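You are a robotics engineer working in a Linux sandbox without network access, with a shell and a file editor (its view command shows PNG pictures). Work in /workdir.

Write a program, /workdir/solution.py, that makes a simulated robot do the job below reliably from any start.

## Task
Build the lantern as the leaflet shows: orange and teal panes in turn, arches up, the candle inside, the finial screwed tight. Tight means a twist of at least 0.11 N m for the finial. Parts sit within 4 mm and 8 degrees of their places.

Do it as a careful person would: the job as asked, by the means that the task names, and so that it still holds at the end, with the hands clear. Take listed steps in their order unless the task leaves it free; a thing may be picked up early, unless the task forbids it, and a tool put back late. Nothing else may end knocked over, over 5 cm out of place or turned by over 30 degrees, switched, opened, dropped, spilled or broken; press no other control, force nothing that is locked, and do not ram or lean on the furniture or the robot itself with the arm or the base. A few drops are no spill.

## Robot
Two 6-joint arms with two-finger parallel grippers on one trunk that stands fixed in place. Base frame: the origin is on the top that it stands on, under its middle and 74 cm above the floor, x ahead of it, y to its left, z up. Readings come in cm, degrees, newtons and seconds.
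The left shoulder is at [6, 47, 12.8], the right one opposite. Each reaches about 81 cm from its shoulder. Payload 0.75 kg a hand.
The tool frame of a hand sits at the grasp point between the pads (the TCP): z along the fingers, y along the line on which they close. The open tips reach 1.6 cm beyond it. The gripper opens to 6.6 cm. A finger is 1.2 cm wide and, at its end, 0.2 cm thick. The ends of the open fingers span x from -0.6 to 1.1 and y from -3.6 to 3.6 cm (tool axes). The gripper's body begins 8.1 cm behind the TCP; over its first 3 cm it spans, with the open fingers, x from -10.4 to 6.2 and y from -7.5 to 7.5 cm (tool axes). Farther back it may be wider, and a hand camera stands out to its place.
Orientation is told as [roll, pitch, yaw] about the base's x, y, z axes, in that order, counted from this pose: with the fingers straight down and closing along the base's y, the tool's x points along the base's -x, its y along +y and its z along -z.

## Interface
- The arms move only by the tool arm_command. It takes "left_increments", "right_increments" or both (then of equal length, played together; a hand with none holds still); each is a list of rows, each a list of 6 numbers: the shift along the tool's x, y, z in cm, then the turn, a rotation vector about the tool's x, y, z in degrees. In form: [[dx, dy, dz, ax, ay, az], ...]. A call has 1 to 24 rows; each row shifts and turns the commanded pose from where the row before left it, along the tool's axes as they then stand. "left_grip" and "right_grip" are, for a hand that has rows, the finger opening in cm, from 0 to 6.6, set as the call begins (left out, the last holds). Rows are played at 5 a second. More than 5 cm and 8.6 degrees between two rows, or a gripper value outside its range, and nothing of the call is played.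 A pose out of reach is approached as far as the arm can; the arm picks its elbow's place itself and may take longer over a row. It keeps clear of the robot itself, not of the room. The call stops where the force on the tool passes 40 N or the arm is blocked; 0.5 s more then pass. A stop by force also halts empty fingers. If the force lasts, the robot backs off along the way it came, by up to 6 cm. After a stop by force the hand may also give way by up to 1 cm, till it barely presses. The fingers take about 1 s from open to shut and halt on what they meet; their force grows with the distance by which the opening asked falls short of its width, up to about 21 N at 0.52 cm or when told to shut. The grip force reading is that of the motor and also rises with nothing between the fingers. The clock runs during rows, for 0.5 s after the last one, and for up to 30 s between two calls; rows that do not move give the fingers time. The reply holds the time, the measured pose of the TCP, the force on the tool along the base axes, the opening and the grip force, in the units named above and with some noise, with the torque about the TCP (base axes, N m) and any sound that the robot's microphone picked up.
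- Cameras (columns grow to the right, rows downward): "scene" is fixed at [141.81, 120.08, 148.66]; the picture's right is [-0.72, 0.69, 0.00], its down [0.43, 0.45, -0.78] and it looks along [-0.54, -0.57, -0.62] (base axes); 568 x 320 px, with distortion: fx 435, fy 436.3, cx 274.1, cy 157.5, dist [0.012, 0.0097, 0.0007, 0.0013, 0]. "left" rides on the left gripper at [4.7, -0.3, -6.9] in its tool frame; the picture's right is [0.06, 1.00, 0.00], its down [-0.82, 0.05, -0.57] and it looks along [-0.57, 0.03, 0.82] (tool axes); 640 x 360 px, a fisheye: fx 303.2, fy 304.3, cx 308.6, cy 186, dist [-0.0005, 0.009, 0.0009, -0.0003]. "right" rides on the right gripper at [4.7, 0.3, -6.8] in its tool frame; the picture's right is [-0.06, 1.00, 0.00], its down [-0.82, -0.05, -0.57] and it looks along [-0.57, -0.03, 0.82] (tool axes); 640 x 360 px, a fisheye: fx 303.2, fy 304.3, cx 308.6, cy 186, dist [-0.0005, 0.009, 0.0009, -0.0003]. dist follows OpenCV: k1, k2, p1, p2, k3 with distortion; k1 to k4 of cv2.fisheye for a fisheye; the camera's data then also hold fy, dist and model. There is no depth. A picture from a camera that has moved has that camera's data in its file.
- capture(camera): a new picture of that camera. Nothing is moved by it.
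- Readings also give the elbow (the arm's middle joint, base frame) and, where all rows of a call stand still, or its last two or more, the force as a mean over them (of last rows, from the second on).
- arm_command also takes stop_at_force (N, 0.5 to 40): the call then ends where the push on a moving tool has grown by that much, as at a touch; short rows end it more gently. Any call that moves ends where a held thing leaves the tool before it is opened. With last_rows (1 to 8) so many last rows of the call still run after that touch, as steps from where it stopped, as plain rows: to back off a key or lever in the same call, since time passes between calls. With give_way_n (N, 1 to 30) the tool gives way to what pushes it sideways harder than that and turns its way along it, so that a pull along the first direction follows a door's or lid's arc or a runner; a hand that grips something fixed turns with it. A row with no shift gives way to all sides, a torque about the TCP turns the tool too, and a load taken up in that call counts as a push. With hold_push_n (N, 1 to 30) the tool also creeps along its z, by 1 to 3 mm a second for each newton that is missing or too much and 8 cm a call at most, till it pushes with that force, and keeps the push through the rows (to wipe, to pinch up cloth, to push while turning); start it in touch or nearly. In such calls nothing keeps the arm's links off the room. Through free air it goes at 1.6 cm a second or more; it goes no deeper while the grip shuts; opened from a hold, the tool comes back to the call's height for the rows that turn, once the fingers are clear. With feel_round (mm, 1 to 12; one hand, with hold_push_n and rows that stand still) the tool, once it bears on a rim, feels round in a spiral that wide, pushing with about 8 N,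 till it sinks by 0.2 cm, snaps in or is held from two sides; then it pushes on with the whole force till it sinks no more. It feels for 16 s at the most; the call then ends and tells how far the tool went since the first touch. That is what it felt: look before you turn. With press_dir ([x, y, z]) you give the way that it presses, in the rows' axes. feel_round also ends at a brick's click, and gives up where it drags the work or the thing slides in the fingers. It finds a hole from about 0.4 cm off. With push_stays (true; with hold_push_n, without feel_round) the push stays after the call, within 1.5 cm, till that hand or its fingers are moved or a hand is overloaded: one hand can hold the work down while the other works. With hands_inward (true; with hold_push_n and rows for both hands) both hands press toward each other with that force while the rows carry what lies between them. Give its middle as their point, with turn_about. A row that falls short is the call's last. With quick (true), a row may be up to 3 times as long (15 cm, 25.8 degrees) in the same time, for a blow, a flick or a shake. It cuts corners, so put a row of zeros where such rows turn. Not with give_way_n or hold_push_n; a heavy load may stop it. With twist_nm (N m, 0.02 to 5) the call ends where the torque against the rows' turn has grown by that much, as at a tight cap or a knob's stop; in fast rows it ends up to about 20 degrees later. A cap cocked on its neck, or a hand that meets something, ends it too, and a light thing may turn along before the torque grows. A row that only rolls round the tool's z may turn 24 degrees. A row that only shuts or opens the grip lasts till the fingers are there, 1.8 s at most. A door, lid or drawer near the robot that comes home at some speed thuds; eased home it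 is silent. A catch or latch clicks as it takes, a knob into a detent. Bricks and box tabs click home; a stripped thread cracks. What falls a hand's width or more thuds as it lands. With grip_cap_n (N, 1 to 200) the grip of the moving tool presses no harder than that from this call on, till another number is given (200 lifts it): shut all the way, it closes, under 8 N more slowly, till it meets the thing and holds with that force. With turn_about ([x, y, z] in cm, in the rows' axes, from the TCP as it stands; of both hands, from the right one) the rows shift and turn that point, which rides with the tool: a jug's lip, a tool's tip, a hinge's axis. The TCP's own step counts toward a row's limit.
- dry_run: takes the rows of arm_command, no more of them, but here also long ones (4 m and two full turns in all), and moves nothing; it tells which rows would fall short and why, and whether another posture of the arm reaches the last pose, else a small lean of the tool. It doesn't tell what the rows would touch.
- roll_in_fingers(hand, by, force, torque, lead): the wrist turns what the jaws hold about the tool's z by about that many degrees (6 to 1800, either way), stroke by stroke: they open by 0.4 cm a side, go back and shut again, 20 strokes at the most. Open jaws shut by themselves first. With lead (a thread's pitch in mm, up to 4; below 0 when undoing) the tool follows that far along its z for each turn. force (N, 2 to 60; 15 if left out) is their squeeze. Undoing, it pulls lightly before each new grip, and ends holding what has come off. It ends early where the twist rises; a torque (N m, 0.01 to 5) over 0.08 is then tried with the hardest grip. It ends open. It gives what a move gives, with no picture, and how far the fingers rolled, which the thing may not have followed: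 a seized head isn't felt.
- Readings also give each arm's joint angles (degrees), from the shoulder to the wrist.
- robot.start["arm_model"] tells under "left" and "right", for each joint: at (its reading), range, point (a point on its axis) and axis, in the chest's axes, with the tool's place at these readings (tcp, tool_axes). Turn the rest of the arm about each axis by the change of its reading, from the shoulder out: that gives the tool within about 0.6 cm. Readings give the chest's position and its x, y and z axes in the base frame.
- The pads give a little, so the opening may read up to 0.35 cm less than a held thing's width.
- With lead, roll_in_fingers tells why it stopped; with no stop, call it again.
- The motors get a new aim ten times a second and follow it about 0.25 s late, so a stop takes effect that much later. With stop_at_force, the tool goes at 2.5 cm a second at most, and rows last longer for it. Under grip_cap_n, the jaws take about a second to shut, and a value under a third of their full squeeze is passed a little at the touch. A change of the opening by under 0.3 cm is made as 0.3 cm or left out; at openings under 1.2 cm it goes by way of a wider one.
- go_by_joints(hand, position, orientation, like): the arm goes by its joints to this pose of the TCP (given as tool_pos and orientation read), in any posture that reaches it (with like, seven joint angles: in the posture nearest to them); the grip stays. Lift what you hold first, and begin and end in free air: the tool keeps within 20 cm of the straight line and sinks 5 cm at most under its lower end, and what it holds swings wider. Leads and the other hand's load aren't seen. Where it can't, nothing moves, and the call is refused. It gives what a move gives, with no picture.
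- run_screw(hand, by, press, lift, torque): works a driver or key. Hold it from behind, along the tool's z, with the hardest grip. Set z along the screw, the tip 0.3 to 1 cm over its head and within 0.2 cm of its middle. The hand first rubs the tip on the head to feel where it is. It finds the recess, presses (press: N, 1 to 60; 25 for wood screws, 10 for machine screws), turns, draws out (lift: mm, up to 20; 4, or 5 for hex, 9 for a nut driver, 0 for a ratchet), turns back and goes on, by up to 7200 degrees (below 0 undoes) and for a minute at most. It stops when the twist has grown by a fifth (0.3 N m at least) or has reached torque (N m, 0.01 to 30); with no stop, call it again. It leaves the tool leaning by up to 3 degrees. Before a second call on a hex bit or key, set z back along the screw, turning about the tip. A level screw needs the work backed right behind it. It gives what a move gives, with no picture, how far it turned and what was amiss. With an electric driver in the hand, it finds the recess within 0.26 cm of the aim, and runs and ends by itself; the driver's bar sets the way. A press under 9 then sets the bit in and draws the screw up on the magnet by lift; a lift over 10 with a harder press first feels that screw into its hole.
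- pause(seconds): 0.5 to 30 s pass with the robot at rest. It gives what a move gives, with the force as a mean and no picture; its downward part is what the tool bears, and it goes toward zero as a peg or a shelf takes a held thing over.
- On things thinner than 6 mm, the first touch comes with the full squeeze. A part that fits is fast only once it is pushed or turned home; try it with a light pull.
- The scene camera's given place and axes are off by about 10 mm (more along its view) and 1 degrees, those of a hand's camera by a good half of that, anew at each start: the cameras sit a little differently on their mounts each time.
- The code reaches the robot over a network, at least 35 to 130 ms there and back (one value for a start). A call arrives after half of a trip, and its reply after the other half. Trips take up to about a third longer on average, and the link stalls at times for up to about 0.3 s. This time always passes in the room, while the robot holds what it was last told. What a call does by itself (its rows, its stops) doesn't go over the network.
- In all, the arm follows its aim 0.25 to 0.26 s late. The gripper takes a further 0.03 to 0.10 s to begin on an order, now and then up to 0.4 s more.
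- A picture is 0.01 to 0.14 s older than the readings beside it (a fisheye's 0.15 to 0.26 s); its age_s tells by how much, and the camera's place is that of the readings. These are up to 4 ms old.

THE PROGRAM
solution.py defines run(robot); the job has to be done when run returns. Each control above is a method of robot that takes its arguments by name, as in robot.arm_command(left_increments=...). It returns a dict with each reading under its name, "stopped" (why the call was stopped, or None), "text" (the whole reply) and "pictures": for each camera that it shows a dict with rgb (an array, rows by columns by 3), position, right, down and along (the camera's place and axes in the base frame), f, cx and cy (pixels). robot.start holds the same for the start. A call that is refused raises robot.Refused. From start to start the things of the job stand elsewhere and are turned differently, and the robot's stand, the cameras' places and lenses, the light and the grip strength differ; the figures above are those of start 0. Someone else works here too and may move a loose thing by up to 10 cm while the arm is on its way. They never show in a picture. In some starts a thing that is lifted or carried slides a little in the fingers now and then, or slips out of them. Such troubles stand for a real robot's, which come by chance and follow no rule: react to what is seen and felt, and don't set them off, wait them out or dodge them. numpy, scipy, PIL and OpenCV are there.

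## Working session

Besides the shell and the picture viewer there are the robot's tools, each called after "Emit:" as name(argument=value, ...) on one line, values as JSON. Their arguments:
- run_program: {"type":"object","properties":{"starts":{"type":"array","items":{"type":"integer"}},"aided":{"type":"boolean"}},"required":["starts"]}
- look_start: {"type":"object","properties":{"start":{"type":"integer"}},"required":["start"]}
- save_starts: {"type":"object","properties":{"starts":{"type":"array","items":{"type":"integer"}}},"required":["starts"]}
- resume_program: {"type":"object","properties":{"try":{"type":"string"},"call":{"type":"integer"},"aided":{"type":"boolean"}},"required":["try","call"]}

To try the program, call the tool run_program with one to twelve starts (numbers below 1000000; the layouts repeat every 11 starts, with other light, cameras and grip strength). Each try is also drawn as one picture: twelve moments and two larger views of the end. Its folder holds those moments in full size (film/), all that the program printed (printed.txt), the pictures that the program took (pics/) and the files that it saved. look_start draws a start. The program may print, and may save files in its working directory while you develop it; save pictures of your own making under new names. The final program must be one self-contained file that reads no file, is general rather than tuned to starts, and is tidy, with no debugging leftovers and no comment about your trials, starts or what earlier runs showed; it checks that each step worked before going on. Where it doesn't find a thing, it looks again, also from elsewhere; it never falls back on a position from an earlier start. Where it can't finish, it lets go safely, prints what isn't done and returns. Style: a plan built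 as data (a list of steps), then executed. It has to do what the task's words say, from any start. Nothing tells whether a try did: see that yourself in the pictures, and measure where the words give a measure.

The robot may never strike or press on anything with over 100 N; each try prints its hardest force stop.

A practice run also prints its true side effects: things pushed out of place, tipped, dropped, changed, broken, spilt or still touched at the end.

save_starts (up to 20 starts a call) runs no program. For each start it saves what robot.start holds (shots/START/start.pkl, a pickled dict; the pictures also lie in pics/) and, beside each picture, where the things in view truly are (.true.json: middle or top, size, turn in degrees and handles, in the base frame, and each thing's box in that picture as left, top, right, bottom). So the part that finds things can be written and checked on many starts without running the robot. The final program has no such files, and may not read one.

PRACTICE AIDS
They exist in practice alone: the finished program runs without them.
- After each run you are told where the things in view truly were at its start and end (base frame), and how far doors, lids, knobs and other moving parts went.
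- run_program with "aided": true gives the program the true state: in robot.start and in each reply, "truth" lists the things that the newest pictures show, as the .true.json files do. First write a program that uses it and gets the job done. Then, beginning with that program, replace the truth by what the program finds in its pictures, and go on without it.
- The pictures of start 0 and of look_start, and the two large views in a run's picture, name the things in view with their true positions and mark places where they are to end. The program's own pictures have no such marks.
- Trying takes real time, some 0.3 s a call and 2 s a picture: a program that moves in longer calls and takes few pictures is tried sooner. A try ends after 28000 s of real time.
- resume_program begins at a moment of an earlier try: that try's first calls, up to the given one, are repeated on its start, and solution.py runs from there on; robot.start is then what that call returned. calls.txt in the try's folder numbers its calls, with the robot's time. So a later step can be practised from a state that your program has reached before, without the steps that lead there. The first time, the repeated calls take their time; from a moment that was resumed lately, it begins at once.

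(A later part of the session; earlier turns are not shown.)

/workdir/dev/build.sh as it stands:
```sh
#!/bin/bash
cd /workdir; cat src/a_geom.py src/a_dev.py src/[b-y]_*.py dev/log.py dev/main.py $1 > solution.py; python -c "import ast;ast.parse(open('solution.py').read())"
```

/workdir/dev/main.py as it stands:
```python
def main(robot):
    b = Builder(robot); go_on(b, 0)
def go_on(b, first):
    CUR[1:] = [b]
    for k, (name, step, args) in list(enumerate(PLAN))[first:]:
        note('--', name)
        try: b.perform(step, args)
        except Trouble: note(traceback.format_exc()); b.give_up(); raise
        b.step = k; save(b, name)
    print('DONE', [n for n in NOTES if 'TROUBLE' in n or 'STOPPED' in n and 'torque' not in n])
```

```bash
cd /workdir && cat src/h_builder.py
```

```text
# ----------------------------------------------------------------------------
# The kinds of parts: how each is held and how deep it goes in
# ----------------------------------------------------------------------------

ANY_YAW = range(0, 360, 15)
ANY_PITCH = (0, 5, -5, 10, -10, 15, -15, 20, -20, 25, 30)
ASLANT = (40, 50)


@dataclass
class Kind:
    name: str
    shape: Shape
    height: float
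    width: float                           # as the fingers read it
    depth: float                           # how deep it is put into its seat
    grip_height: float
    opening: float
    foot: float = 0.0                      # half the width of its foot
    tips: tuple = (0.0, 0.0)               # how far the fingertips go beside and beyond the grip height
    drop: float = 0.0                      # how high over its seat it is let go
    slide: float = 0.0                     # the allowance for its sliding down in the fingers
    yaws: tuple = ANY_YAW
    pitches: tuple = ANY_PITCH

    @property
    def hover(self):
        """This far above the grasp the fingers are clear."""
        return self.height - self.grip_height + 1.5

    def grasp(self, yaw, pitch):
        """The pose of the fingertips in the part's frame."""
        beside, beyond = self.tips
        return hand_pose(0, 0, self.grip_height + beyond, yaw, pitch) @ shift(beside, 0, beyond)


CANDLE_KIND = Kind("candle", CANDLE, 7.8, 3.62, 1.47, 2.8, 5.6, foot=1.9, slide=2.5)
POST_KIND = Kind("post", POST, POST_HEIGHT, 1.67, 1.7, 8.8, 3.2, slide=2.5)
PANE_KIND = Kind("pane", PANE, PANE_HEIGHT, 0.18, 11.0, 7.2, 1.4, foot=2.8, tips=(0, 2.6), yaws=(0, 180), pitches=ANY_PITCH[:-1])
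ROOF_KIND = Kind("roof", ROOF, 8.1, 2.9, 1.0, 5.9, 5.0, foot=6.5, pitches=ANY_PITCH[:6])
FINIAL_KIND = Kind("finial", FINIAL, 3.8, 2.55, 0.8, 0.35, 4.6, foot=1.3, tips=(FINGERTIP[0, 3], 0))

# A part that has fallen over: how it is held then, and the ways it may lie
CROSSWISE = dict(yaws=(0, 12, -12, 180, 168, 192), pitches=(-65, -75, -85, -95, -105, 65, 75, 90, 105, 115))
FALLEN = {"post": (replace(POST_KIND, grip_height=8.5, tips=(0, 0.6), pitches=ASLANT),
                   [shift(z=0.88) @ turn(1, 90) @ upright(0, 0, -POST_HEIGHT / 2, roll) for roll in (0, 30, 60, 90)]),
          "pane": (replace(PANE_KIND, width=5.55, opening=6.6, grip_height=9.7, tips=(0, 0), depth=8.8, drop=2.2,
                           yaws=(90, 270), pitches=ASLANT),
                   [shift(z=0.135) @ turn(0, 90) @ shift(z=-PANE_HEIGHT / 2)]),
          "candle": (replace(CANDLE_KIND, grip_height=2.2, tips=(0, 0.7), opening=6.2, **CROSSWISE),
                     [shift(z=1.9) @ turn(1, 90) @ shift(z=-2.75)]),
          "finial": (replace(FINIAL_KIND, grip_height=0.2, tips=(0, 0.55), **CROSSWISE),
                     [shift(z=height) @ turn(1, tilt) @ shift(z=-0.7) for height, tilt in ((1.25, 90), (1.46, 110))])}


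class Load:
    """A part in a hand: its kind, its pose in the hand, and where it was taken from."""

    def __init__(self, kind, held, thing, key, origin):
        self.kind, self.held, self.thing, self.key, self.origin = kind, held, thing, key, origin

    def returned(self):
        self.thing.restore(self.key, self.kind.shape, self.origin)


# ----------------------------------------------------------------------------
# The workbench: what stands where, and looking for it
# ----------------------------------------------------------------------------

POST_TOP = SOCKETS[0][2, 3] + POST_HEIGHT
LOOKOUTS = [[(10, 26, 90), (14, 24, 135), (18, 21, 180), (30, 24, 180), (30, 6, 180)],   # x, out to the side, yaw
            [(22, 24, 90), (8, 20, 150), (25, 28, 50), (20, 20, 0), (24, 10, 120)]]
AROUND_BASE = [(140, 4, 17), (140, 2, 10), (70, 5, 17), (70, 2, 10), (0, 2, 10), (0, 4, 17)]   # yaw, set back, height
FOUND = 0.55                               # the share of its edges that shows a thing is there
SEEN = 0.45                                # the same where it is known to be near


class Bench:
    def __init__(self, robot):
        self.robot = robot
        self.arms = [Arm(robot, "left"), Arm(robot, "right")]
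        self.base = Thing("base", BASE, 60)
        self.block = Thing("post block", BLOCK, 360, enumerate((POST, seat) for seat in BLOCK_SEATS))
        self.rack = Thing("pane rack", RACK, 180, enumerate((PANE, seat) for seat in RACK_SEATS))
        self.roof = Thing("roof", ROOF, 60)
        self.finial = Thing("finial", FINIAL, 0)
        self.candle = Thing("candle", CANDLE, 0)
        self.loose = [self.rack, self.block, self.roof, self.finial, self.candle]
        self.fallen = Thing("fallen part", Shape(), 360)
        self.things = [self.base, *self.loose, self.fallen, Thing("mast", MAST, 0, pose=np.eye(4))]
        self.colours = {}                  # of the panes in the rack
        self.tallest = POST_TOP

    def look(self, arm):
        return View(self.robot.capture(camera=arm.side)["pictures"][arm.side], arm)

    def solids(self, but=None, key=None, grow=0.0):
        """The solids of everything on the table, but for one thing or one of its parts."""
        return [s for thing in self.things if thing is not but or key is not None
                for s in thing.solids(grow, without=[key] * (thing is but))]

    def other(self, arm):
        return self.arms[arm is self.arms[0]]

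    def make_way(self, arm):
        other = self.other(arm)
        if np.linalg.norm((other.pose - self.rest(other))[:3, 3]) > 3:
            self.park(other)

    def clearance(self, arm):
        """The height at which a hand, with what it holds, passes over everything."""
        return self.tallest + 2 + (arm.load.kind.grip_height + arm.load.kind.slide if arm.load else 0)

    def go(self, arm, T, **options):
        """Take the hand, with what it holds, over everything to a pose."""
        self.make_way(arm)
        arm.travel(T, self.clearance(arm), **options)

    @staticmethod
    def rest(arm):
        return hand_pose(27, -30 * arm.sign, 26, -10 * arm.sign)

    def park(self, arm):
        arm.travel(self.rest(arm), self.clearance(arm))

    def arm_for(self, thing):
        return self.arms[int(thing.pose[1, 3] < 0)]

    def look_round(self, arm, lookouts):
        views = []
        for x, y, yaw in lookouts:
            self.go(arm, hand_pose(x, -arm.sign * y, 27, arm.sign * yaw, 15), still=1)
            views.append(self.look(arm))
        return views

    def locate(self, thing, views):
        """Search some views for a thing. Gives the share of its edges that were found, or 0 if it is not there."""
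        results = []
        for arm in self.arms:
            own = [view for view in views if view.arm is arm]
            sides = sorted((-46 * arm.sign, (14 if thing is self.base else 3) * arm.sign))
            if own:
                results.append(find(thing, own, (-8, sides[0]), (40, sides[1]), self.solids(thing)))
        share, fits = max(results, key=lambda result: result[0])
        if share > FOUND:
            thing.pose = level(max((fit for _, fit in fits), key=lambda fit: fit.count).pose)
        note("  locate", thing.name, round(share, 2), None if thing.pose is None else thing.pose[:2, 3])
        return share * (share > FOUND)

    def seek(self, thing, rounds=LOOKOUTS):
        """Look for a thing from more and more places till it is found."""
        arms = self.arms if thing.pose is None or thing.pose[1, 3] > 0 else self.arms[::-1]
        for lookouts in rounds:
            for arm in arms:
                if not (arm.load and arm.load.kind is ROOF_KIND) and self.locate(thing, self.look_round(arm, lookouts)):
                    return
        raise Trouble("the %s is not to be seen" % thing.name)

    def sight(self, view, thing, blockers=(), yaw=4):
        """Set a thing's pose by a near view; tells whether it is still about where it was."""
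        blockers = self.solids(thing, grow=0.1) + list(blockers)
        sigma = [1, 1, 0.5, 0.7, 0.7, 3 if thing.symmetry else 0]
        shape = thing.shape()
        fit = fit_pose([view], shape, thing.pose, sigma, blockers, prior=level(thing.pose))
        if fit.share < 0.75 or np.linalg.norm(fit.pose[:3, 3] - thing.pose[:3, 3]) > 0.15 or thing is self.fallen:
            offsets = changes((1.8, 0.15), (1.8, 0.15), (0.6, 0.3), yaw=(yaw * bool(thing.symmetry), 2))
            for end in (0, 180) if thing is self.fallen else (0,):
                wide = search_pose([view], shape, level(thing.pose) @ turn(2, end), offsets, sigma, blockers)
                fit = max(fit, wide, key=Fit.merit)
        note("  sight", thing.name, round(fit.share, 2), fit.count, to_vector(inverse(thing.pose) @ fit.pose))
        found = fit.count > 25 and fit.share > (SEEN if fit.count > 150 else FOUND)
        if found:
            thing.pose = fit.pose
        return found

    def right_there(self, view, thing):
        """Tell whether a near view shows a thing just where the hand is going; if it is gone, look for it."""
        expected = thing.pose
        if not self.sight(view, thing):
            self.seek(thing)
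            return False
        return np.linalg.norm((thing.pose - expected)[:2]) < 0.7

    def circle_base(self, arm, sightings):
        """Look at the base from all round, for the calibration."""
        for yaw, back, height in AROUND_BASE:
            for attempt in range(3):
                x, y, _ = self.base.pose[:3, 3] - polar(back, yaw * arm.sign)
                self.go(arm, hand_pose(x, y, height, yaw * arm.sign), still=1)
                view = self.look(arm)
                fit = search_pose([view], BASE, self.base.pose, changes((2.5, 0.25), (2.5, 0.25), (1, 0.5), yaw=(4, 2)),
                                  [2, 2, 2, 4, 4, 4], blur=2.5)
                if fit.share > FOUND:
                    sightings[-1].append((view, fit))
                    break
                self.seek(self.base)
                sightings.append([])

    def survey(self):
        """Calibrate both arms and find everything."""
        views, sightings = [], [[]]
        for arm in sorted(self.arms, key=lambda a: -abs(a.pose[1, 3])):
            self.park(arm)
        for arm in self.arms:
            own = self.look_round(arm, LOOKOUTS[0])
            calibrate_eye(arm, own)
            if not self.locate(self.base, own[-1:]):
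                self.seek(self.base)
            self.circle_base(arm, sightings)
            views += own
        self.base.pose = calibrate_joints(sightings)
        for view in views:
            view.locate()
        for arm in self.arms:
            arm.room = room_beside(arm, [view for view in views if view.arm is arm])
        note("  room", [arm.room for arm in self.arms])
        for thing in [thing for thing in self.loose if not self.locate(thing, views)]:
            self.seek(thing, LOOKOUTS[::-1])
        self.sort_panes([view for view in views if view.arm is self.arm_for(self.rack)])

    def sort_panes(self, views):
        """Tell the three orange panes from the three teal ones."""
        seen = tints(views, self.rack)
        if len(seen) < 5:
            seen.update(tints(self.look_round(self.arm_for(self.rack), LOOKOUTS[1]), self.rack))
        if len(seen) < 5:
            raise Trouble("the colours of the panes are not to be seen")
        middle = (min(seen.values()) + max(seen.values())) / 2
        order = sorted(self.rack.parts, key=lambda key: seen.get(key, middle))
        self.colours = dict(zip(order, ["orange"] * 3 + ["teal"] * 3))


# ----------------------------------------------------------------------------
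# Taking parts and putting them in
# ----------------------------------------------------------------------------

HOVER = 0.8                                # a part is brought at least this high over the mouth of its seat
PADS = shift(z=-0.8)                       # where a part swings in the fingers
SLIDES = changes(x=(0.45, 0.15), z=(2.2, 0.1), pitch=(12, 1)) - [0, 0, 1, 0, 0, 0]
VIEWPOINTS = grid(np.arange(15, 140, 10), [26, 30, 34, 38], [20, 30, 40])   # bearing, distance, elevation
NUDGES = [(0, 0), *(polar(0.08 * np.sqrt(k), 137.5 * k)[:2] for k in range(15))]   # a spiral round the mouth


class Hands(Bench):
    def grasps(self, arm, thing, key, kind, seats, pitches):
        """The ways to hold a part both where it is and on one of the seats, the least awkward first."""
        part = thing.pose_of(key)
        points, obstacles = hand_points(kind.opening), Obstacles(self.solids(thing, key))
        near = [other.top() for other in self.things[:-1] if other.pose is not None and other is not self.base
                and np.linalg.norm(other.pose[:2, 3] - part[:2, 3]) < 22]
        rise = np.array([0, 0.5, 1]) * max(max(near, default=0) + 1 - part[2, 3], kind.hover)
        queue = sorted(((pitch / 8) ** 2, "take", yaw, pitch, 0) for pitch in pitches for yaw in kind.yaws)
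        while queue and queue[0][0] < np.inf:
            cost, stage, yaw, pitch, k = heapq.heappop(queue)
            grasp = kind.grasp(yaw, pitch)
            if stage == "take":
                heapq.heappush(queue, (cost + awkwardness(arm, part @ grasp, rise, points, obstacles), "put", yaw, pitch, 0))
            elif stage == "put":
                costs = [awkwardness(arm, self.base.pose @ seat @ grasp, (0, kind.depth + HOVER), points, obstacles)
                         + 200 * (1 - seat[2, 2]) for seat in seats]
                heapq.heappush(queue, (cost + min(costs), "done", yaw, pitch, np.argmin(costs)))
            else:
                note("  grasp", round(cost, 1), pitch, yaw)
                yield grasp, seats[k]

    def best_grasp(self, arm, thing, key, kind, seats, pitches):
        """The best grasp, with its seat, that the robot's own body leaves room for."""
        self.make_way(arm)
        for grasp, seat in self.grasps(arm, thing, key, kind, seats, pitches):
            if arm.gets_to(shift(z=-0.4) @ thing.pose_of(key) @ grasp, self.tallest + 2):
                return grasp, seat
        return None, None

    def choose_grasp(self, arm, thing, key, kind, seats, pitches=None):
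        """A grasp and its seat; the arm leans out further only for a pane that cannot be had otherwise."""
        room = arm.room
        for arm.room in np.arange(room, (MOST_ROOM if thing is self.rack else room) + 0.1, 1.5):
            grasp, seat = self.best_grasp(arm, thing, key, kind, seats, pitches or kind.pitches)
            if grasp is not None:
                return grasp, seat
        arm.room = room
        raise Trouble("there is no way to reach the %s" % kind.name)

    def see_part(self, view, thing, key, kind):
        """The pose of a part that stands in a holder."""
        if key is None:
            return thing.pose
        offsets = changes(yaw=(60 * (kind.shape is POST), 6))
        blockers = self.solids(thing, key, 0.05)
        sigma = [0.03, 0.1, 0.02, 1, 0.1, 2] if kind.shape is PANE else [0.1, 0.1, 0.05, 1, 1, 4]
        fit = search_pose([view], kind.shape, thing.pose_of(key), offsets, sigma, blockers)
< truncated lines 292-311 >
...0.15, along=0.6, tries=2)
            if arm.lower(part @ grasp, 0.1) and abs(arm.grip(0) - kind.width) < 0.4:
                note("  width", arm.width, to_vector(inverse(part @ grasp) @ arm.pose))
                slack = to_vector(grasp @ inverse(arm.pose) @ part)
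                held = inverse(grasp) @ from_vector(slack * ([1, 0, 1, 0, 1, 0] if kind.shape is PANE else 1))
                arm.load = Load(kind, held, thing, key, part)
                thing.remove(key)
                return arm, seat
            note("  MISSED", arm.width, to_vector(inverse(part @ grasp) @ arm.pose))
            self.let_go(arm, kind)
        raise Trouble("the %s could not be taken" % kind.name)

    def let_go(self, arm, kind):
        """Open the fingers and rise clear of the part."""
        arm.load = None
        arm.relax()
        arm.grip(kind.opening)
        arm.move(arm.raised(arm.pose, arm.pose[2, 3] + kind.hover), still=1)

    def put_back(self, arm):
        """Return the part in the hand to where it was taken from."""
        load = arm.load
        T = load.origin @ inverse(load.held)
        self.go(arm, shift(z=3) @ T)
        arm.settle(shift(z=2.1) @ T, load.held[:3, 3], tries=5)
        arm.move(T, pace=0.6, still=1)
        self.let_go(arm, load.kind)
        load.returned()

    def face(self, arm, target, worth, avoid=()):
        """Send an empty hand to the free place of most worth from which its camera sees a target from the side."""
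        points, obstacles, ways = hand_points(6.6), Obstacles([*self.solids(), *STANDS, *avoid]), []
        for bearing, distance, elevation in VIEWPOINTS * [-arm.sign, 1, 1]:
            eye = target + distance * polar(np.cos(np.radians(elevation)), bearing, np.sin(np.radians(elevation)))
            T = hand_pose(0, 0, 0, bearing + 180, elevation - 55)
            T = shift(*eye - (T @ arm.eye)[:3, 3]) @ T
            if awkwardness(arm, T, (0,), points, obstacles) < 2.5:
                ways.append((worth(eye) / distance, T))
        for _, T in sorted(ways, key=lambda way: -way[0]):
            if arm.gets_to(T, self.clearance(arm)):
                arm.travel(T, self.clearance(arm), still=1, grip=6.6)
                arm.watching = None
                note("  watch", round(_ * 100, 2), T[:3, 3].round(), len(ways))
                return
        raise Trouble("there is no side view of the lantern")

    def watch(self, arm, seat):
        """Send the other hand to where it has a good side view of the part over its seat."""
        load, hand = arm.load, self.hovering(arm, seat)
        way = arm.route(hand, self.clearance(arm)) + arm.route(self.rest(arm), self.tallest + 2, self.carrying(arm, seat, 0))
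        blockers = self.solids() + moved_solids(hand, finger_shape(arm.width).solids)
        part = apply(hand @ load.held, load.kind.shape.lines[::5, :3])
        target = apply(self.base.pose, [*seat[:2, 3] / 2, np.clip(seat[2, 3] + load.kind.depth, 8, 17)])
        self.face(self.other(arm), target,
                  lambda eye: (1 - hidden(part, eye, blockers).mean()) * min(abs(unit(eye - target) @ hand[:3, 1]), 0.7),
                  [moved_solids(arm.pose_at(q), [HAND_HULL], 2.5)[0] for q in way])

    def anchor(self, view, blockers, guess=None, yaw=0):
        """Place a view so that it shows the lantern where the bench has it. Gives the lantern as it was seen."""
        shape, blockers = self.base.shape(), self.solids(self.base, grow=0.1) + blockers
        sigma, offsets = [1, 1, 0.5, 0.5, 0.5, 2], changes((1.2, 0.15), (1.2, 0.15), (0.6, 0.15), yaw=(yaw, 3))
        fit = fit_pose([view], shape, self.base.pose if guess is None else guess, sigma, blockers, prior=self.base.pose)
        if guess is None or fit.share < 0.6:
            fit = max(fit, search_pose([view], shape, self.base.pose, offsets, sigma, blockers, keep=1), key=Fit.merit)
        note("  anchor", round(fit.share, 2), fit.count, to_vector(inverse(self.base.pose) @ fit.pose))
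        view.locate(self.base.pose @ inverse(fit.pose))
        return fit

    def both_views(self, arm, kind, part):
        """A picture by the working hand, which sets the lantern's pose, and one by the watching hand.

        Gives none if the lantern is not where it was. A part at the given pose hides some of it.
        """
        other, own, blockers = self.other(arm), self.look(arm), moved_solids(part, kind.shape.solids, 0.2)
        seen = kind is ROOF_KIND or self.sight(own, self.base, blockers)
        side, before = self.look(other), other.watching
        fit = self.anchor(side, blockers + moved_solids(np.eye(4), own.fingers, 0.1), before)
        other.watching = fit.pose
        unmoved = before is not None and np.linalg.norm((fit.pose - before)[:2, 3]) < 0.2
        return [own, side] if (seen or unmoved) and fit.share > SEEN else []

    def see_load(self, arm):
        """Measure the lantern and the part in the hand, which may have slid or swung between the pads.

        Gives the share of the part's edges that were found.
        """
        load = arm.load
        views = self.both_views(arm, load.kind, arm.pose @ load.held)
        if not views:
            return 0.0
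        pivot = PADS @ turn(1, np.degrees(np.arctan2(load.held[0, 2], load.held[2, 2])))
        shape, T = Shape().add(load.kind.shape, inverse(pivot) @ load.held), arm.pose @ pivot
        blockers, sigma = self.solids() + views[0].fingers, [0.3, 0.05, 0.3, 0.5, 2, 1 if load.kind.shape is PANE else 3]
        near = fit_pose(views, shape, T, sigma, blockers)
        fit = max(near, search_pose(views, shape, T, SLIDES, sigma, blockers), key=lambda f: f.merit() * (1.06 if f is near else 1))
        note("  held", round(fit.share, 2), fit.count, to_vector(inverse(T) @ fit.pose), "near %.2f" % near.share)
        vdebug(views, shape, T, fit, blockers)
        if fit.share > SEEN:
            load.held = inverse(arm.pose) @ fit.pose @ inverse(pivot) @ load.held
        return fit.share

    def offset(self, arm, seat):
        """How far the part in the hand is from its seat."""
        return to_vector(inverse(self.base.pose @ seat) @ arm.pose @ arm.load.held)

    def carrying(self, arm, seat, height):
        """The pose of the hand that has its part this high over a seat."""
        return self.base.pose @ seat @ shift(z=height) @ inverse(arm.load.held)

    def hovering(self, arm, seat, higher=0.0):
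        T = self.carrying(arm, seat, arm.load.kind.depth + HOVER)
        return arm.raised(T, T[2, 3] + 0.6 + higher)

    def line_up(self, arm, seat, nudge, first):
        """Bring the part just over the mouth of its seat, by sight."""
        load, depth = arm.load, arm.load.kind.depth
        for attempt in range(3):
            if first or attempt:
                self.watch(arm, seat)
                arm.travel(self.hovering(arm, seat, load.kind.slide), self.clearance(arm), still=1)
                if load.kind.slide and self.see_load(arm) > SEEN:
                    arm.move(self.hovering(arm, seat), pace=1.2, still=1)
            if self.see_load(arm) > SEEN:
                break
            self.seek(self.base)
            if not self.base.parts:
                raise Trouble("the base has to be set anew")
        else:
            raise Trouble("the lantern or the %s is not to be seen" % load.kind.name)
        note("  hover", self.offset(arm, seat))
        arm.settle(self.carrying(arm, seat @ shift(*nudge), depth + 0.35), load.held[:3, 3], 0.055, 0.25, 5)
        note("  settled", self.offset(arm, seat))

    def sink(self, arm, seat, height):
        """Lower the part gently towards a height over its seat; tells whether it got about there."""
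        for extra in (0.0, 0.45):
            arm.move(self.carrying(arm, seat, height - extra), pace=0.5 + 0.2 * abs(self.offset(arm, seat)[2] - height), learn=0)
            note("  sink", round(height, 2), self.offset(arm, seat), arm.reply["stopped"] or "")
            if self.offset(arm, seat)[2] < height + 0.25:
                return True
        return False

    def height_left(self, arm, seat):
        """Look from the side at how high over its seat the highest point of the part's foot is."""
        if self.see_load(arm) < SEEN - 0.1:
            return np.inf
        miss = self.offset(arm, seat)
        note("  left", miss)
        return miss[2] + arm.load.kind.foot * np.radians(np.hypot(*miss[3:5]))

    def insert(self, arm, seat):
        """Put the part in the hand into its seat: try the mouth lightly, and go on only if it enters."""
        depth = arm.load.kind.depth
        for count, nudge in enumerate(NUDGES):
            self.line_up(arm, seat, nudge, count == 0)
            aim = seat @ shift(*nudge)
            if self.sink(arm, aim, depth - 0.6) and self.height_left(arm, seat) < depth - 0.2:
                all(self.sink(arm, aim, height) for height in np.linspace(depth - 0.6, 0, int(depth / 3) + 2)[1:])
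                if self.height_left(arm, seat) < 0.45 + 0.1 * depth:
                    return
            arm.move(self.hovering(arm, seat), pace=1.2, still=1)
        raise Trouble("the %s does not go into its place" % arm.load.kind.name)

    def sits(self, views, kind, seat):
        """Tell whether these views show a part on a seat."""
        T, blockers = self.base.pose @ seat, self.solids(grow=0.03) + views[0].fingers
        fit = search_pose(views, kind.shape, T, changes(z=(1.5, 0.1)), [0.1, 0.1, 0.3, 1, 1, 3], blockers)
        miss = to_vector(inverse(T) @ fit.pose)
        note("  check", round(fit.share, 2), fit.count, miss)
        vdebug(views, kind.shape, T, fit, blockers)
        return fit.share > 0.5 and fit.count > 35 and np.abs(miss[:3]).max() < 0.4

    def side_view(self, arm, shape, T, bearing):
        """A picture from about that bearing which shows much of a shape at the pose T, and the lantern."""
        target = (apply(T, shape.lines[:, :3].mean(0)) + apply(self.base.pose, [0, 0, 8])) / 2
        wanted, blockers = polar(0.94, -bearing * arm.sign, 0.34), self.solids()

        def worth(eye):
            shown = ~hidden(apply(T, shape.edges(apply(inverse(T), eye))[:, :3]), eye, blockers)
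            return shown.sum() * (2 - np.linalg.norm(unit(eye - target) - wanted)) ** 2

        self.make_way(arm)
        self.face(arm, target, worth, moved_solids(T, shape.solids))
        return self.look(arm)

    def check(self, arm, kind, seat):
        """Tell whether a part that was let go sits on its seat; in doubt, look from more places."""
        part = self.base.pose @ seat
        views = self.both_views(arm, kind, part)
        if views and (self.sits(views, kind, seat) or self.sits(views[1:], kind, seat)):
            return True
        for bearing, arm in product((40, 110), self.arms):
            view = self.side_view(arm, kind.shape, part, bearing)
            if self.anchor(view, moved_solids(part, kind.shape.solids, 0.2)).share > SEEN and self.sits([view], kind, seat):
                return True
        return False

    def add(self, thing, key, kind, name, seats):
        """Take a part, put it on one of the seats of the lantern and check it."""
        if self.fallen.parts:
            thing, key, kind = self.fallen, 0, FALLEN[kind.name][0]
        arm, release = self.fetch(thing, key, kind, [seat @ shift(z=kind.drop) for seat in seats])
        load, seat = arm.load, release @ shift(z=-kind.drop)
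        with suppress(Dropped):
            self.insert(arm, release)
        self.let_go(arm, kind)
        if not self.check(arm, kind, seat):
            raise Dropped(load)
        self.base.parts[name] = kind.shape, seat
        self.park(arm)

    def set_aside(self, thing, key, kind, leans=(0,)):
        """Set a part down in a free spot within easy reach, leaning as little as can be. Gives its new pose.

        If it has to be laid down, it points at the shoulder, which allows a better grasp next time.
        """
        arm = self.arm_for(thing)
        spots = grid(np.arange(2, 31), -arm.sign * np.arange(12, 42), [1.0])
        spots = spots[np.hypot(*(spots - arm.shoulder)[:, :2].T) > 27]
        room = np.minimum(Obstacles(self.solids(thing)).gaps(spots), 6)
        x, y, _ = spots[np.argmax(room + 0.4 * np.minimum(np.linalg.norm(spots - self.base.pose[:3, 3], axis=1), 23))]
        inward = np.degrees(np.arctan2(arm.shoulder[1] - y, arm.shoulder[0] - x))
        places = [inverse(self.base.pose) @ upright(x, y, kind.foot * np.sin(np.radians(lean)), inward + yaw) @ turn(1, lean)
                  for yaw in range(-150, 210, 30) for lean in leans if lean < 90 or abs(yaw) <= 30]
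        arm, place = self.fetch(thing, key, kind, places)
        T = self.carrying(arm, place, 0)
        note("  aside", x, y, to_vector(self.base.pose @ place)[2:], tilt_of(place).round(), tilt_of(T @ DOWN).round())
        self.go(arm, shift(z=2) @ T)
        arm.settle(shift(z=0.7) @ T, across=0.5, tries=3)
        arm.move(shift(z=-0.1) @ T, pace=0.3, learn=0, stop_at_force=8)
        note("  down", to_vector(inverse(T) @ arm.pose), (arm.pose - T)[2, 3].round(2))
        pose = level(arm.pose @ arm.load.held)
        self.let_go(arm, kind)
        return pose

    def shown_by(self, views, load):
        """Tell whether some views show a dropped part: in its holder, or standing or lying on the table."""
        shape, name = load.kind.shape, load.kind.name
        if load.thing in (self.block, self.rack) and confirm(views, shape, load.origin, 120, self.solids(grow=0.05), 0.5)[0] > 0.65:
            load.returned()
            return True
        guesses = [Thing(name, Shape(), 360, {0: (shape, way)}) for way in (FALLEN[name][1] if name in FALLEN else ())]
        guesses += [thing for thing in self.loose if thing.name == name]
        shares = [self.locate(thing, views) for thing in guesses]
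        best = guesses[np.argmax(shares)]
        if max(shares) and best not in self.loose:
            self.fallen.pose, self.fallen.parts, guesses[-1].pose = best.pose, best.parts, None
        return max(shares) > 0

    def track_down(self, load):
        for lookouts in LOOKOUTS:
            for arm in self.arms if load.origin[1, 3] > 0 else self.arms[::-1]:
                if self.shown_by(self.look_round(arm, lookouts), load):
                    return
        raise Trouble("the %s is not seen in its place, nor where it can be taken from" % load.kind.name)

    def recover(self, load):
        """Find a dropped part. A candle or finial that lies on its side is tipped back onto its foot."""
        for attempt in range(5):
            self.track_down(load)
            if not self.fallen.parts or load.kind.shape not in (CANDLE, FINIAL):
                return
            with suppress(Dropped):
                self.set_aside(self.fallen, 0, FALLEN[load.kind.name][0], leans=(10, 20, 30, 40, 90))
        raise Trouble("the %s cannot be stood up" % load.kind.name)
```

```bash
cd /workdir && cat src/b_arm.py
```

```text
# ----------------------------------------------------------------------------
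# The arms
# ----------------------------------------------------------------------------

UPPER_ARM, FOREARM, WRIST, REACH = (5.96, 30.0), 30.0, 19.97, 59.8
FINGERTIP = shift(0.25, 0.0, 1.6)          # the middle of the fingertips in the tool frame
JOINT_PLAY = np.array([0.12, 0.6, 0.4, 0.2, 0.25, 0.15])   # lag of each joint behind its aim
JOINT_LOW = np.array([-170, -100, 14, -170, -100, -171])
JOINT_HIGH = np.array([170, 68, 174, 170, 123, 171])
BEARING = 20.0                             # N; more than the joints' friction shows in free air
LEAST_ROOM, MOST_ROOM = 10.0, 23.0         # for the upper arm to lean out sideways


class Arm:
    """One arm. Poses are those of the fingertips, corrected by the calibration."""

    def __init__(self, robot, side):
        self.robot, self.side = robot, side
        self.sign = 1 if side == "right" else -1
        chest = np.array(robot.start["chest position"])
        self.shoulder = chest + robot.start["arm_model"][side]["point"][1]
        self.room = LEAST_ROOM
        self.load = None                   # the part in the hand
        self.watching = None               # while it watches the other hand: the lantern's pose as it sees it
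        self.errors = np.zeros(15)         # joint offsets, sag, turn of the camera's mount
        self.take(robot.start)
        self.aim = self.q.copy()
        picture = robot.start["pictures"][side]
        eye = shift(*picture["position"])
        eye[:3, :3] = Rotation.from_matrix(np.c_[picture["right"], picture["down"], picture["along"]]).as_matrix()
        self.eye = inverse(self.pose) @ eye   # the camera, seen from the fingertips

    def forward(self, q):
        s = self.sign
        return (shift(*self.shoulder) @ turn(2, s * q[0]) @ turn(1, q[1])
                @ shift(UPPER_ARM[0], 0, UPPER_ARM[1]) @ turn(1, q[2]) @ shift(z=FOREARM)
                @ turn(2, s * q[3]) @ turn(1, q[4]) @ turn(2, s * q[5]) @ shift(z=WRIST))

    def backward(self, T):
        """Joint angles for a tool pose as the motors read it; None if out of reach."""
        w = T[:3, 3] - WRIST * T[:3, 2] - self.shoulder
        a, b, d = np.hypot(*UPPER_ARM), FOREARM, np.linalg.norm(w)
        if not 8 < d < a + b:
            return None
        bend = np.degrees(np.arctan2(*UPPER_ARM))
        waist = np.degrees(np.arctan2(w[1], w[0]))
        elbow = np.degrees(np.arccos((d * d - a * a - b * b) / (2 * a * b))) + bend
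        lift = np.degrees(np.arctan2(np.hypot(w[0], w[1]), w[2])
                          - np.arccos((d * d + a * a - b * b) / (2 * a * d))) - bend
        M = (turn(2, waist) @ turn(1, lift + elbow))[:3, :3].T @ T[:3, :3]
        roll, pitch, spin = np.degrees([np.arctan2(M[1, 2], M[0, 2]), np.arccos(np.clip(M[2, 2], -1, 1)),
                                        np.arctan2(M[2, 1], -M[2, 0])])
        s = self.sign
        return np.array([s * waist, lift, elbow, s * roll, pitch, s * spin])

    def true_joints(self, q, errors):
        upper, fore, hand = np.sin(np.radians([q[1] + 11, q[1] + q[2], q[1] + q[2] + q[4]]))
        sag = errors[6:9] * [(upper + fore) / 2, fore, hand]
        return q + errors[:6] + [0, sag[0], sag[1], 0, sag[2], 0]

    def pose_at(self, q, errors=None):
        e = self.errors if errors is None else errors
        return self.forward(self.true_joints(q, e)) @ FINGERTIP @ from_vector(e[9:])

    def joints_for(self, T):
        """Joint readings that put the fingertips at T; None if out of reach."""
        true = self.backward(T @ inverse(FINGERTIP @ from_vector(self.errors[9:])))
        if true is None:
            return None
        q = true
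        for _ in range(2):
            q = q + true - self.true_joints(q, self.errors)
        return q if np.all(q > JOINT_LOW) and np.all(q < JOINT_HIGH) and self.lean(q) < self.room else None

    @staticmethod
    def lean(q):
        """How far the top of the upper arm stands out sideways behind the shoulder."""
        waist, lift = np.radians(q[:2])
        return -UPPER_ARM[1] * np.sin(lift) * np.sin(waist) + 3.5 * abs(np.cos(waist))

    @property
    def pose(self):
        return self.pose_at(self.q)

    def take(self, reply):
        """Take in the readings of a reply."""
        T = shift(*reply[self.side + "_tool_pos"])
        T[:3, :3] = Rotation.from_euler("xyz", reply[self.side + "_orientation"], degrees=True).as_matrix()
        told = np.delete(reply[self.side + "_joint angles"], 2)
        finer = self.backward(T @ DOWN)
        self.q = told if finer is None else told + np.clip(wrap(finer - told), -0.06, 0.06)
        self.width = reply[self.side + "_gripper_width"]
        self.reply = reply

    def row(self, start, end):
        return to_vector(inverse(self.forward(start)) @ self.forward(end)).tolist()

    def play(self, aims, grip=None, **options):
        """Send joint aims as rows, cut to the length that a row may have."""
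        rows, last = [], self.aim
        for aim in aims:
            step = self.row(last, aim)
            n = int(max(np.linalg.norm(step[:3]) / 4.5, np.linalg.norm(step[3:]) / 7.8)) + 1
            for q in np.linspace(last, aim, n + 1)[1:]:
                rows.append((self.row(last, q), q))
                last = q
        if grip is not None:
            options[self.side + "_grip"] = float(grip)
        for k in range(0, len(rows), 24):
            part = rows[k:k + 24]
            self.take(self.robot.arm_command(**{self.side + "_increments": [r for r, _ in part]}, **options))
            self.aim = part[-1][1]
            stopped = self.reply["stopped"] or np.abs(self.aim - self.q).max() > 12
            if stopped:
                self.aim = self.q.copy()
            if self.load and self.width < self.load.kind.width / 3:
                load, self.load = self.load, None
                raise Dropped(load)
            if stopped:
                return False
        return True

    def need(self, T):
        q = self.joints_for(T)
        if q is None:
            raise Trouble("a place is out of the %s arm's reach" % self.side)
        return q

    def follow(self, path, learn=0.0, still=0, **options):
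        """Follow a path of joint angles, leading each joint by its lag.

        With learn, that share of the error at the end corrects the aim (in free air only).
        """
        aims, last, lead = [], self.q, np.zeros(6)
        for q in path:
            lead = np.clip(lead + q - last, -JOINT_PLAY, JOINT_PLAY)
            aims.append(q + lead)
            last = q
        done = self.play(aims + aims[-1:] * still, **options)
        if done and learn:
            miss = last - self.q
            small = np.clip(miss, -JOINT_PLAY - 0.3, JOINT_PLAY + 0.3)
            self.aim = self.aim - learn * small - 0.9 * (miss - small)
        return done

    def line(self, T, start=None, pace=3.0, height=None):
        """Joint angles along the straight line to T; with a height, along an arc as near that height as can be."""
        A = self.pose if start is None else start
        first, last = self.q if start is None else self.need(A), self.need(T)
        way, swing = T[:3, 3] - A[:3, 3], np.abs(last - first)[[0, 3, 4, 5]].max()
        widening = 0.2 * np.linalg.norm(way) + 0.06 * swing   # of the gap to the mast, from an end that is close to it

        def joints_at(share):
            between = first + share * (last - first)
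            while self.lean(between) > max(self.room, self.lean(first)):
                between[1:3] += np.sign(between[1]) * np.array([-0.5, 0.5])
            P, point = self.pose_at(between), A[:3, 3] + share * way
            if height is None:
                P[:3, 3] = point
            else:
                gaps = mast_gap(A) + share * widening, mast_gap(T) + (1 - share) * widening
                P = self.raised(clear_of_mast(P, min(MAST_GAP, *gaps)), max(height, point[2]))
            q = self.joints_for(P)
            return between if q is None else q

        def up_to(a, qa, b, qb):
            if b - a < 0.02 or np.linalg.norm((self.forward(qa) - self.forward(qb))[:3, 3]) < 1.7 * pace:
                return [qb]
            middle = joints_at((a + b) / 2)
            return up_to(a, qa, (a + b) / 2, middle) + up_to((a + b) / 2, middle, b, qb)

        n = int(max(np.linalg.norm(way) / pace, swing / (2.2 * pace))) + 1
        shares = (1 - np.cos(np.linspace(0, np.pi, n + 1 + (n > 1)))) / 2
        joints = [first, *map(joints_at, shares[1:-1]), last]
        return [q for stretch in zip(shares, joints, shares[1:], joints[1:]) for q in up_to(*stretch)]

    def raised(self, T, height):
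        """The pose T at that height, or as high as the arm gets there."""
        wrist = apply(T, [0, 0, -WRIST - FINGERTIP[2, 3]]) - self.shoulder
        top = min(height - T[2, 3], np.sqrt(max(REACH ** 2 - wrist[0] ** 2 - wrist[1] ** 2, 0)) - wrist[2])
        for rise in np.arange(top, min(top, 0) - 0.1, -0.5):
            if self.joints_for(shift(z=rise) @ T) is not None:
                return shift(z=rise) @ T
        return T

    def move(self, T, pace=3.0, learn=0.3, **options):
        return self.follow(self.line(T, pace=pace), learn, **options)

    def ascent(self, T, height):
        """The poses from T up to a height; at the end of its reach the arm has to draw in to get there."""
        top = max(T, self.raised(T, height), key=lambda P: P[2, 3])
        inward = (self.shoulder - top[:3, 3]) * [1, 1, 0]
        if top[2, 3] > height - 0.5 or np.linalg.norm(inward) < 40:
            return [T, top]
        inner = self.raised(clear_of_mast(shift(*7 * unit(inward)) @ top), height)
        return [T, top] + [inner] * (self.joints_for(inner) is not None)

    def route(self, T, height, start=None):
        """Straight up to a height, across, and straight down to T."""
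        out, back = self.ascent(self.pose if start is None else start, height), self.ascent(T, height)[::-1]
        if len(out) == len(back) == 3 and np.linalg.norm((T - out[0])[:3, 3]) < 7:
            out, back = out[:2], back[1:]
        stops, path = out + back, []
        for A, B in zip(stops, stops[1:]):
            if np.abs(B - A).max() > 0.05 or B is stops[-1]:
                vertical = np.abs(B - A)[:2].max() < 0.01
                path += self.line(B, A if path else start, height=None if vertical else height)
        return path

    def travel(self, T, height, **options):
        if not self.follow(self.route(T, height), 0.3, **options):
            raise Blocked("the %s arm was stopped on its way" % self.side)

    def gets_to(self, T, height):
        """Ask the robot whether its own body is in the way of a pose."""
        route = self.route(T, height)
        aims = [self.aim] + route[::-(len(route) // 20 + 1)][::-1]
        rows = [self.row(a, b) for a, b in zip(aims, aims[1:])]
        short = re.search(r"short: row([^(]*)", self.robot.dry_run(**{self.side + "_increments": rows})["text"])
        return not short or str(len(rows)) not in re.findall(r"\d+", short.group(1))

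    def settle(self, T, point=(0, 0, 0), across=0.06, along=0.2, tries=8):
        """Move till a point that rides with the hand is where pose T has it; tells whether nothing was met."""
        for _ in range(tries):
            free = self.move(T) and self.reply[self.side + "_wrist_force"][2] < BEARING
            miss = apply(self.pose, point) - apply(T, point)
            if not free or np.hypot(*miss[:2]) < across and abs(miss[2]) < along:
                break
        return free

    def lower(self, T, across, tries=3):
        """Lower the open hand to a grasp; tells whether it got there without meeting anything."""
        return (self.move(shift(z=0.6) @ T, pace=1.5, stop_at_force=BEARING)
                and self.settle(T, across=across, tries=tries))

    def spin(self, angle, pace=7.5, **options):
        """Turn the last joint alone to an angle."""
        goal = self.sign * angle
        steps = np.linspace(self.aim[5], goal, int(abs(goal - self.aim[5]) / pace) + 2)[1:]
        return self.play([np.r_[self.aim[:5], a] for a in steps], **options)

    @property
    def angle(self):
        """The aim of the last joint, counted clockwise as seen from the wrist."""
        return self.sign * self.aim[5]

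    @property
    def twist(self):
        """The torque that opposes a clockwise turn of a hand that points down."""
        return self.reply[self.side + "_torque"][2]

    def relax(self):
        """Stop pushing: aim at where the arm stands."""
        self.play([self.q])

    def grip(self, width, **options):
        self.play([self.aim], grip=width, **options)
        return self.width
```

```bash
cd /workdir && dev/build.sh && cp -r src src_v48
```

```text
(no output)
```

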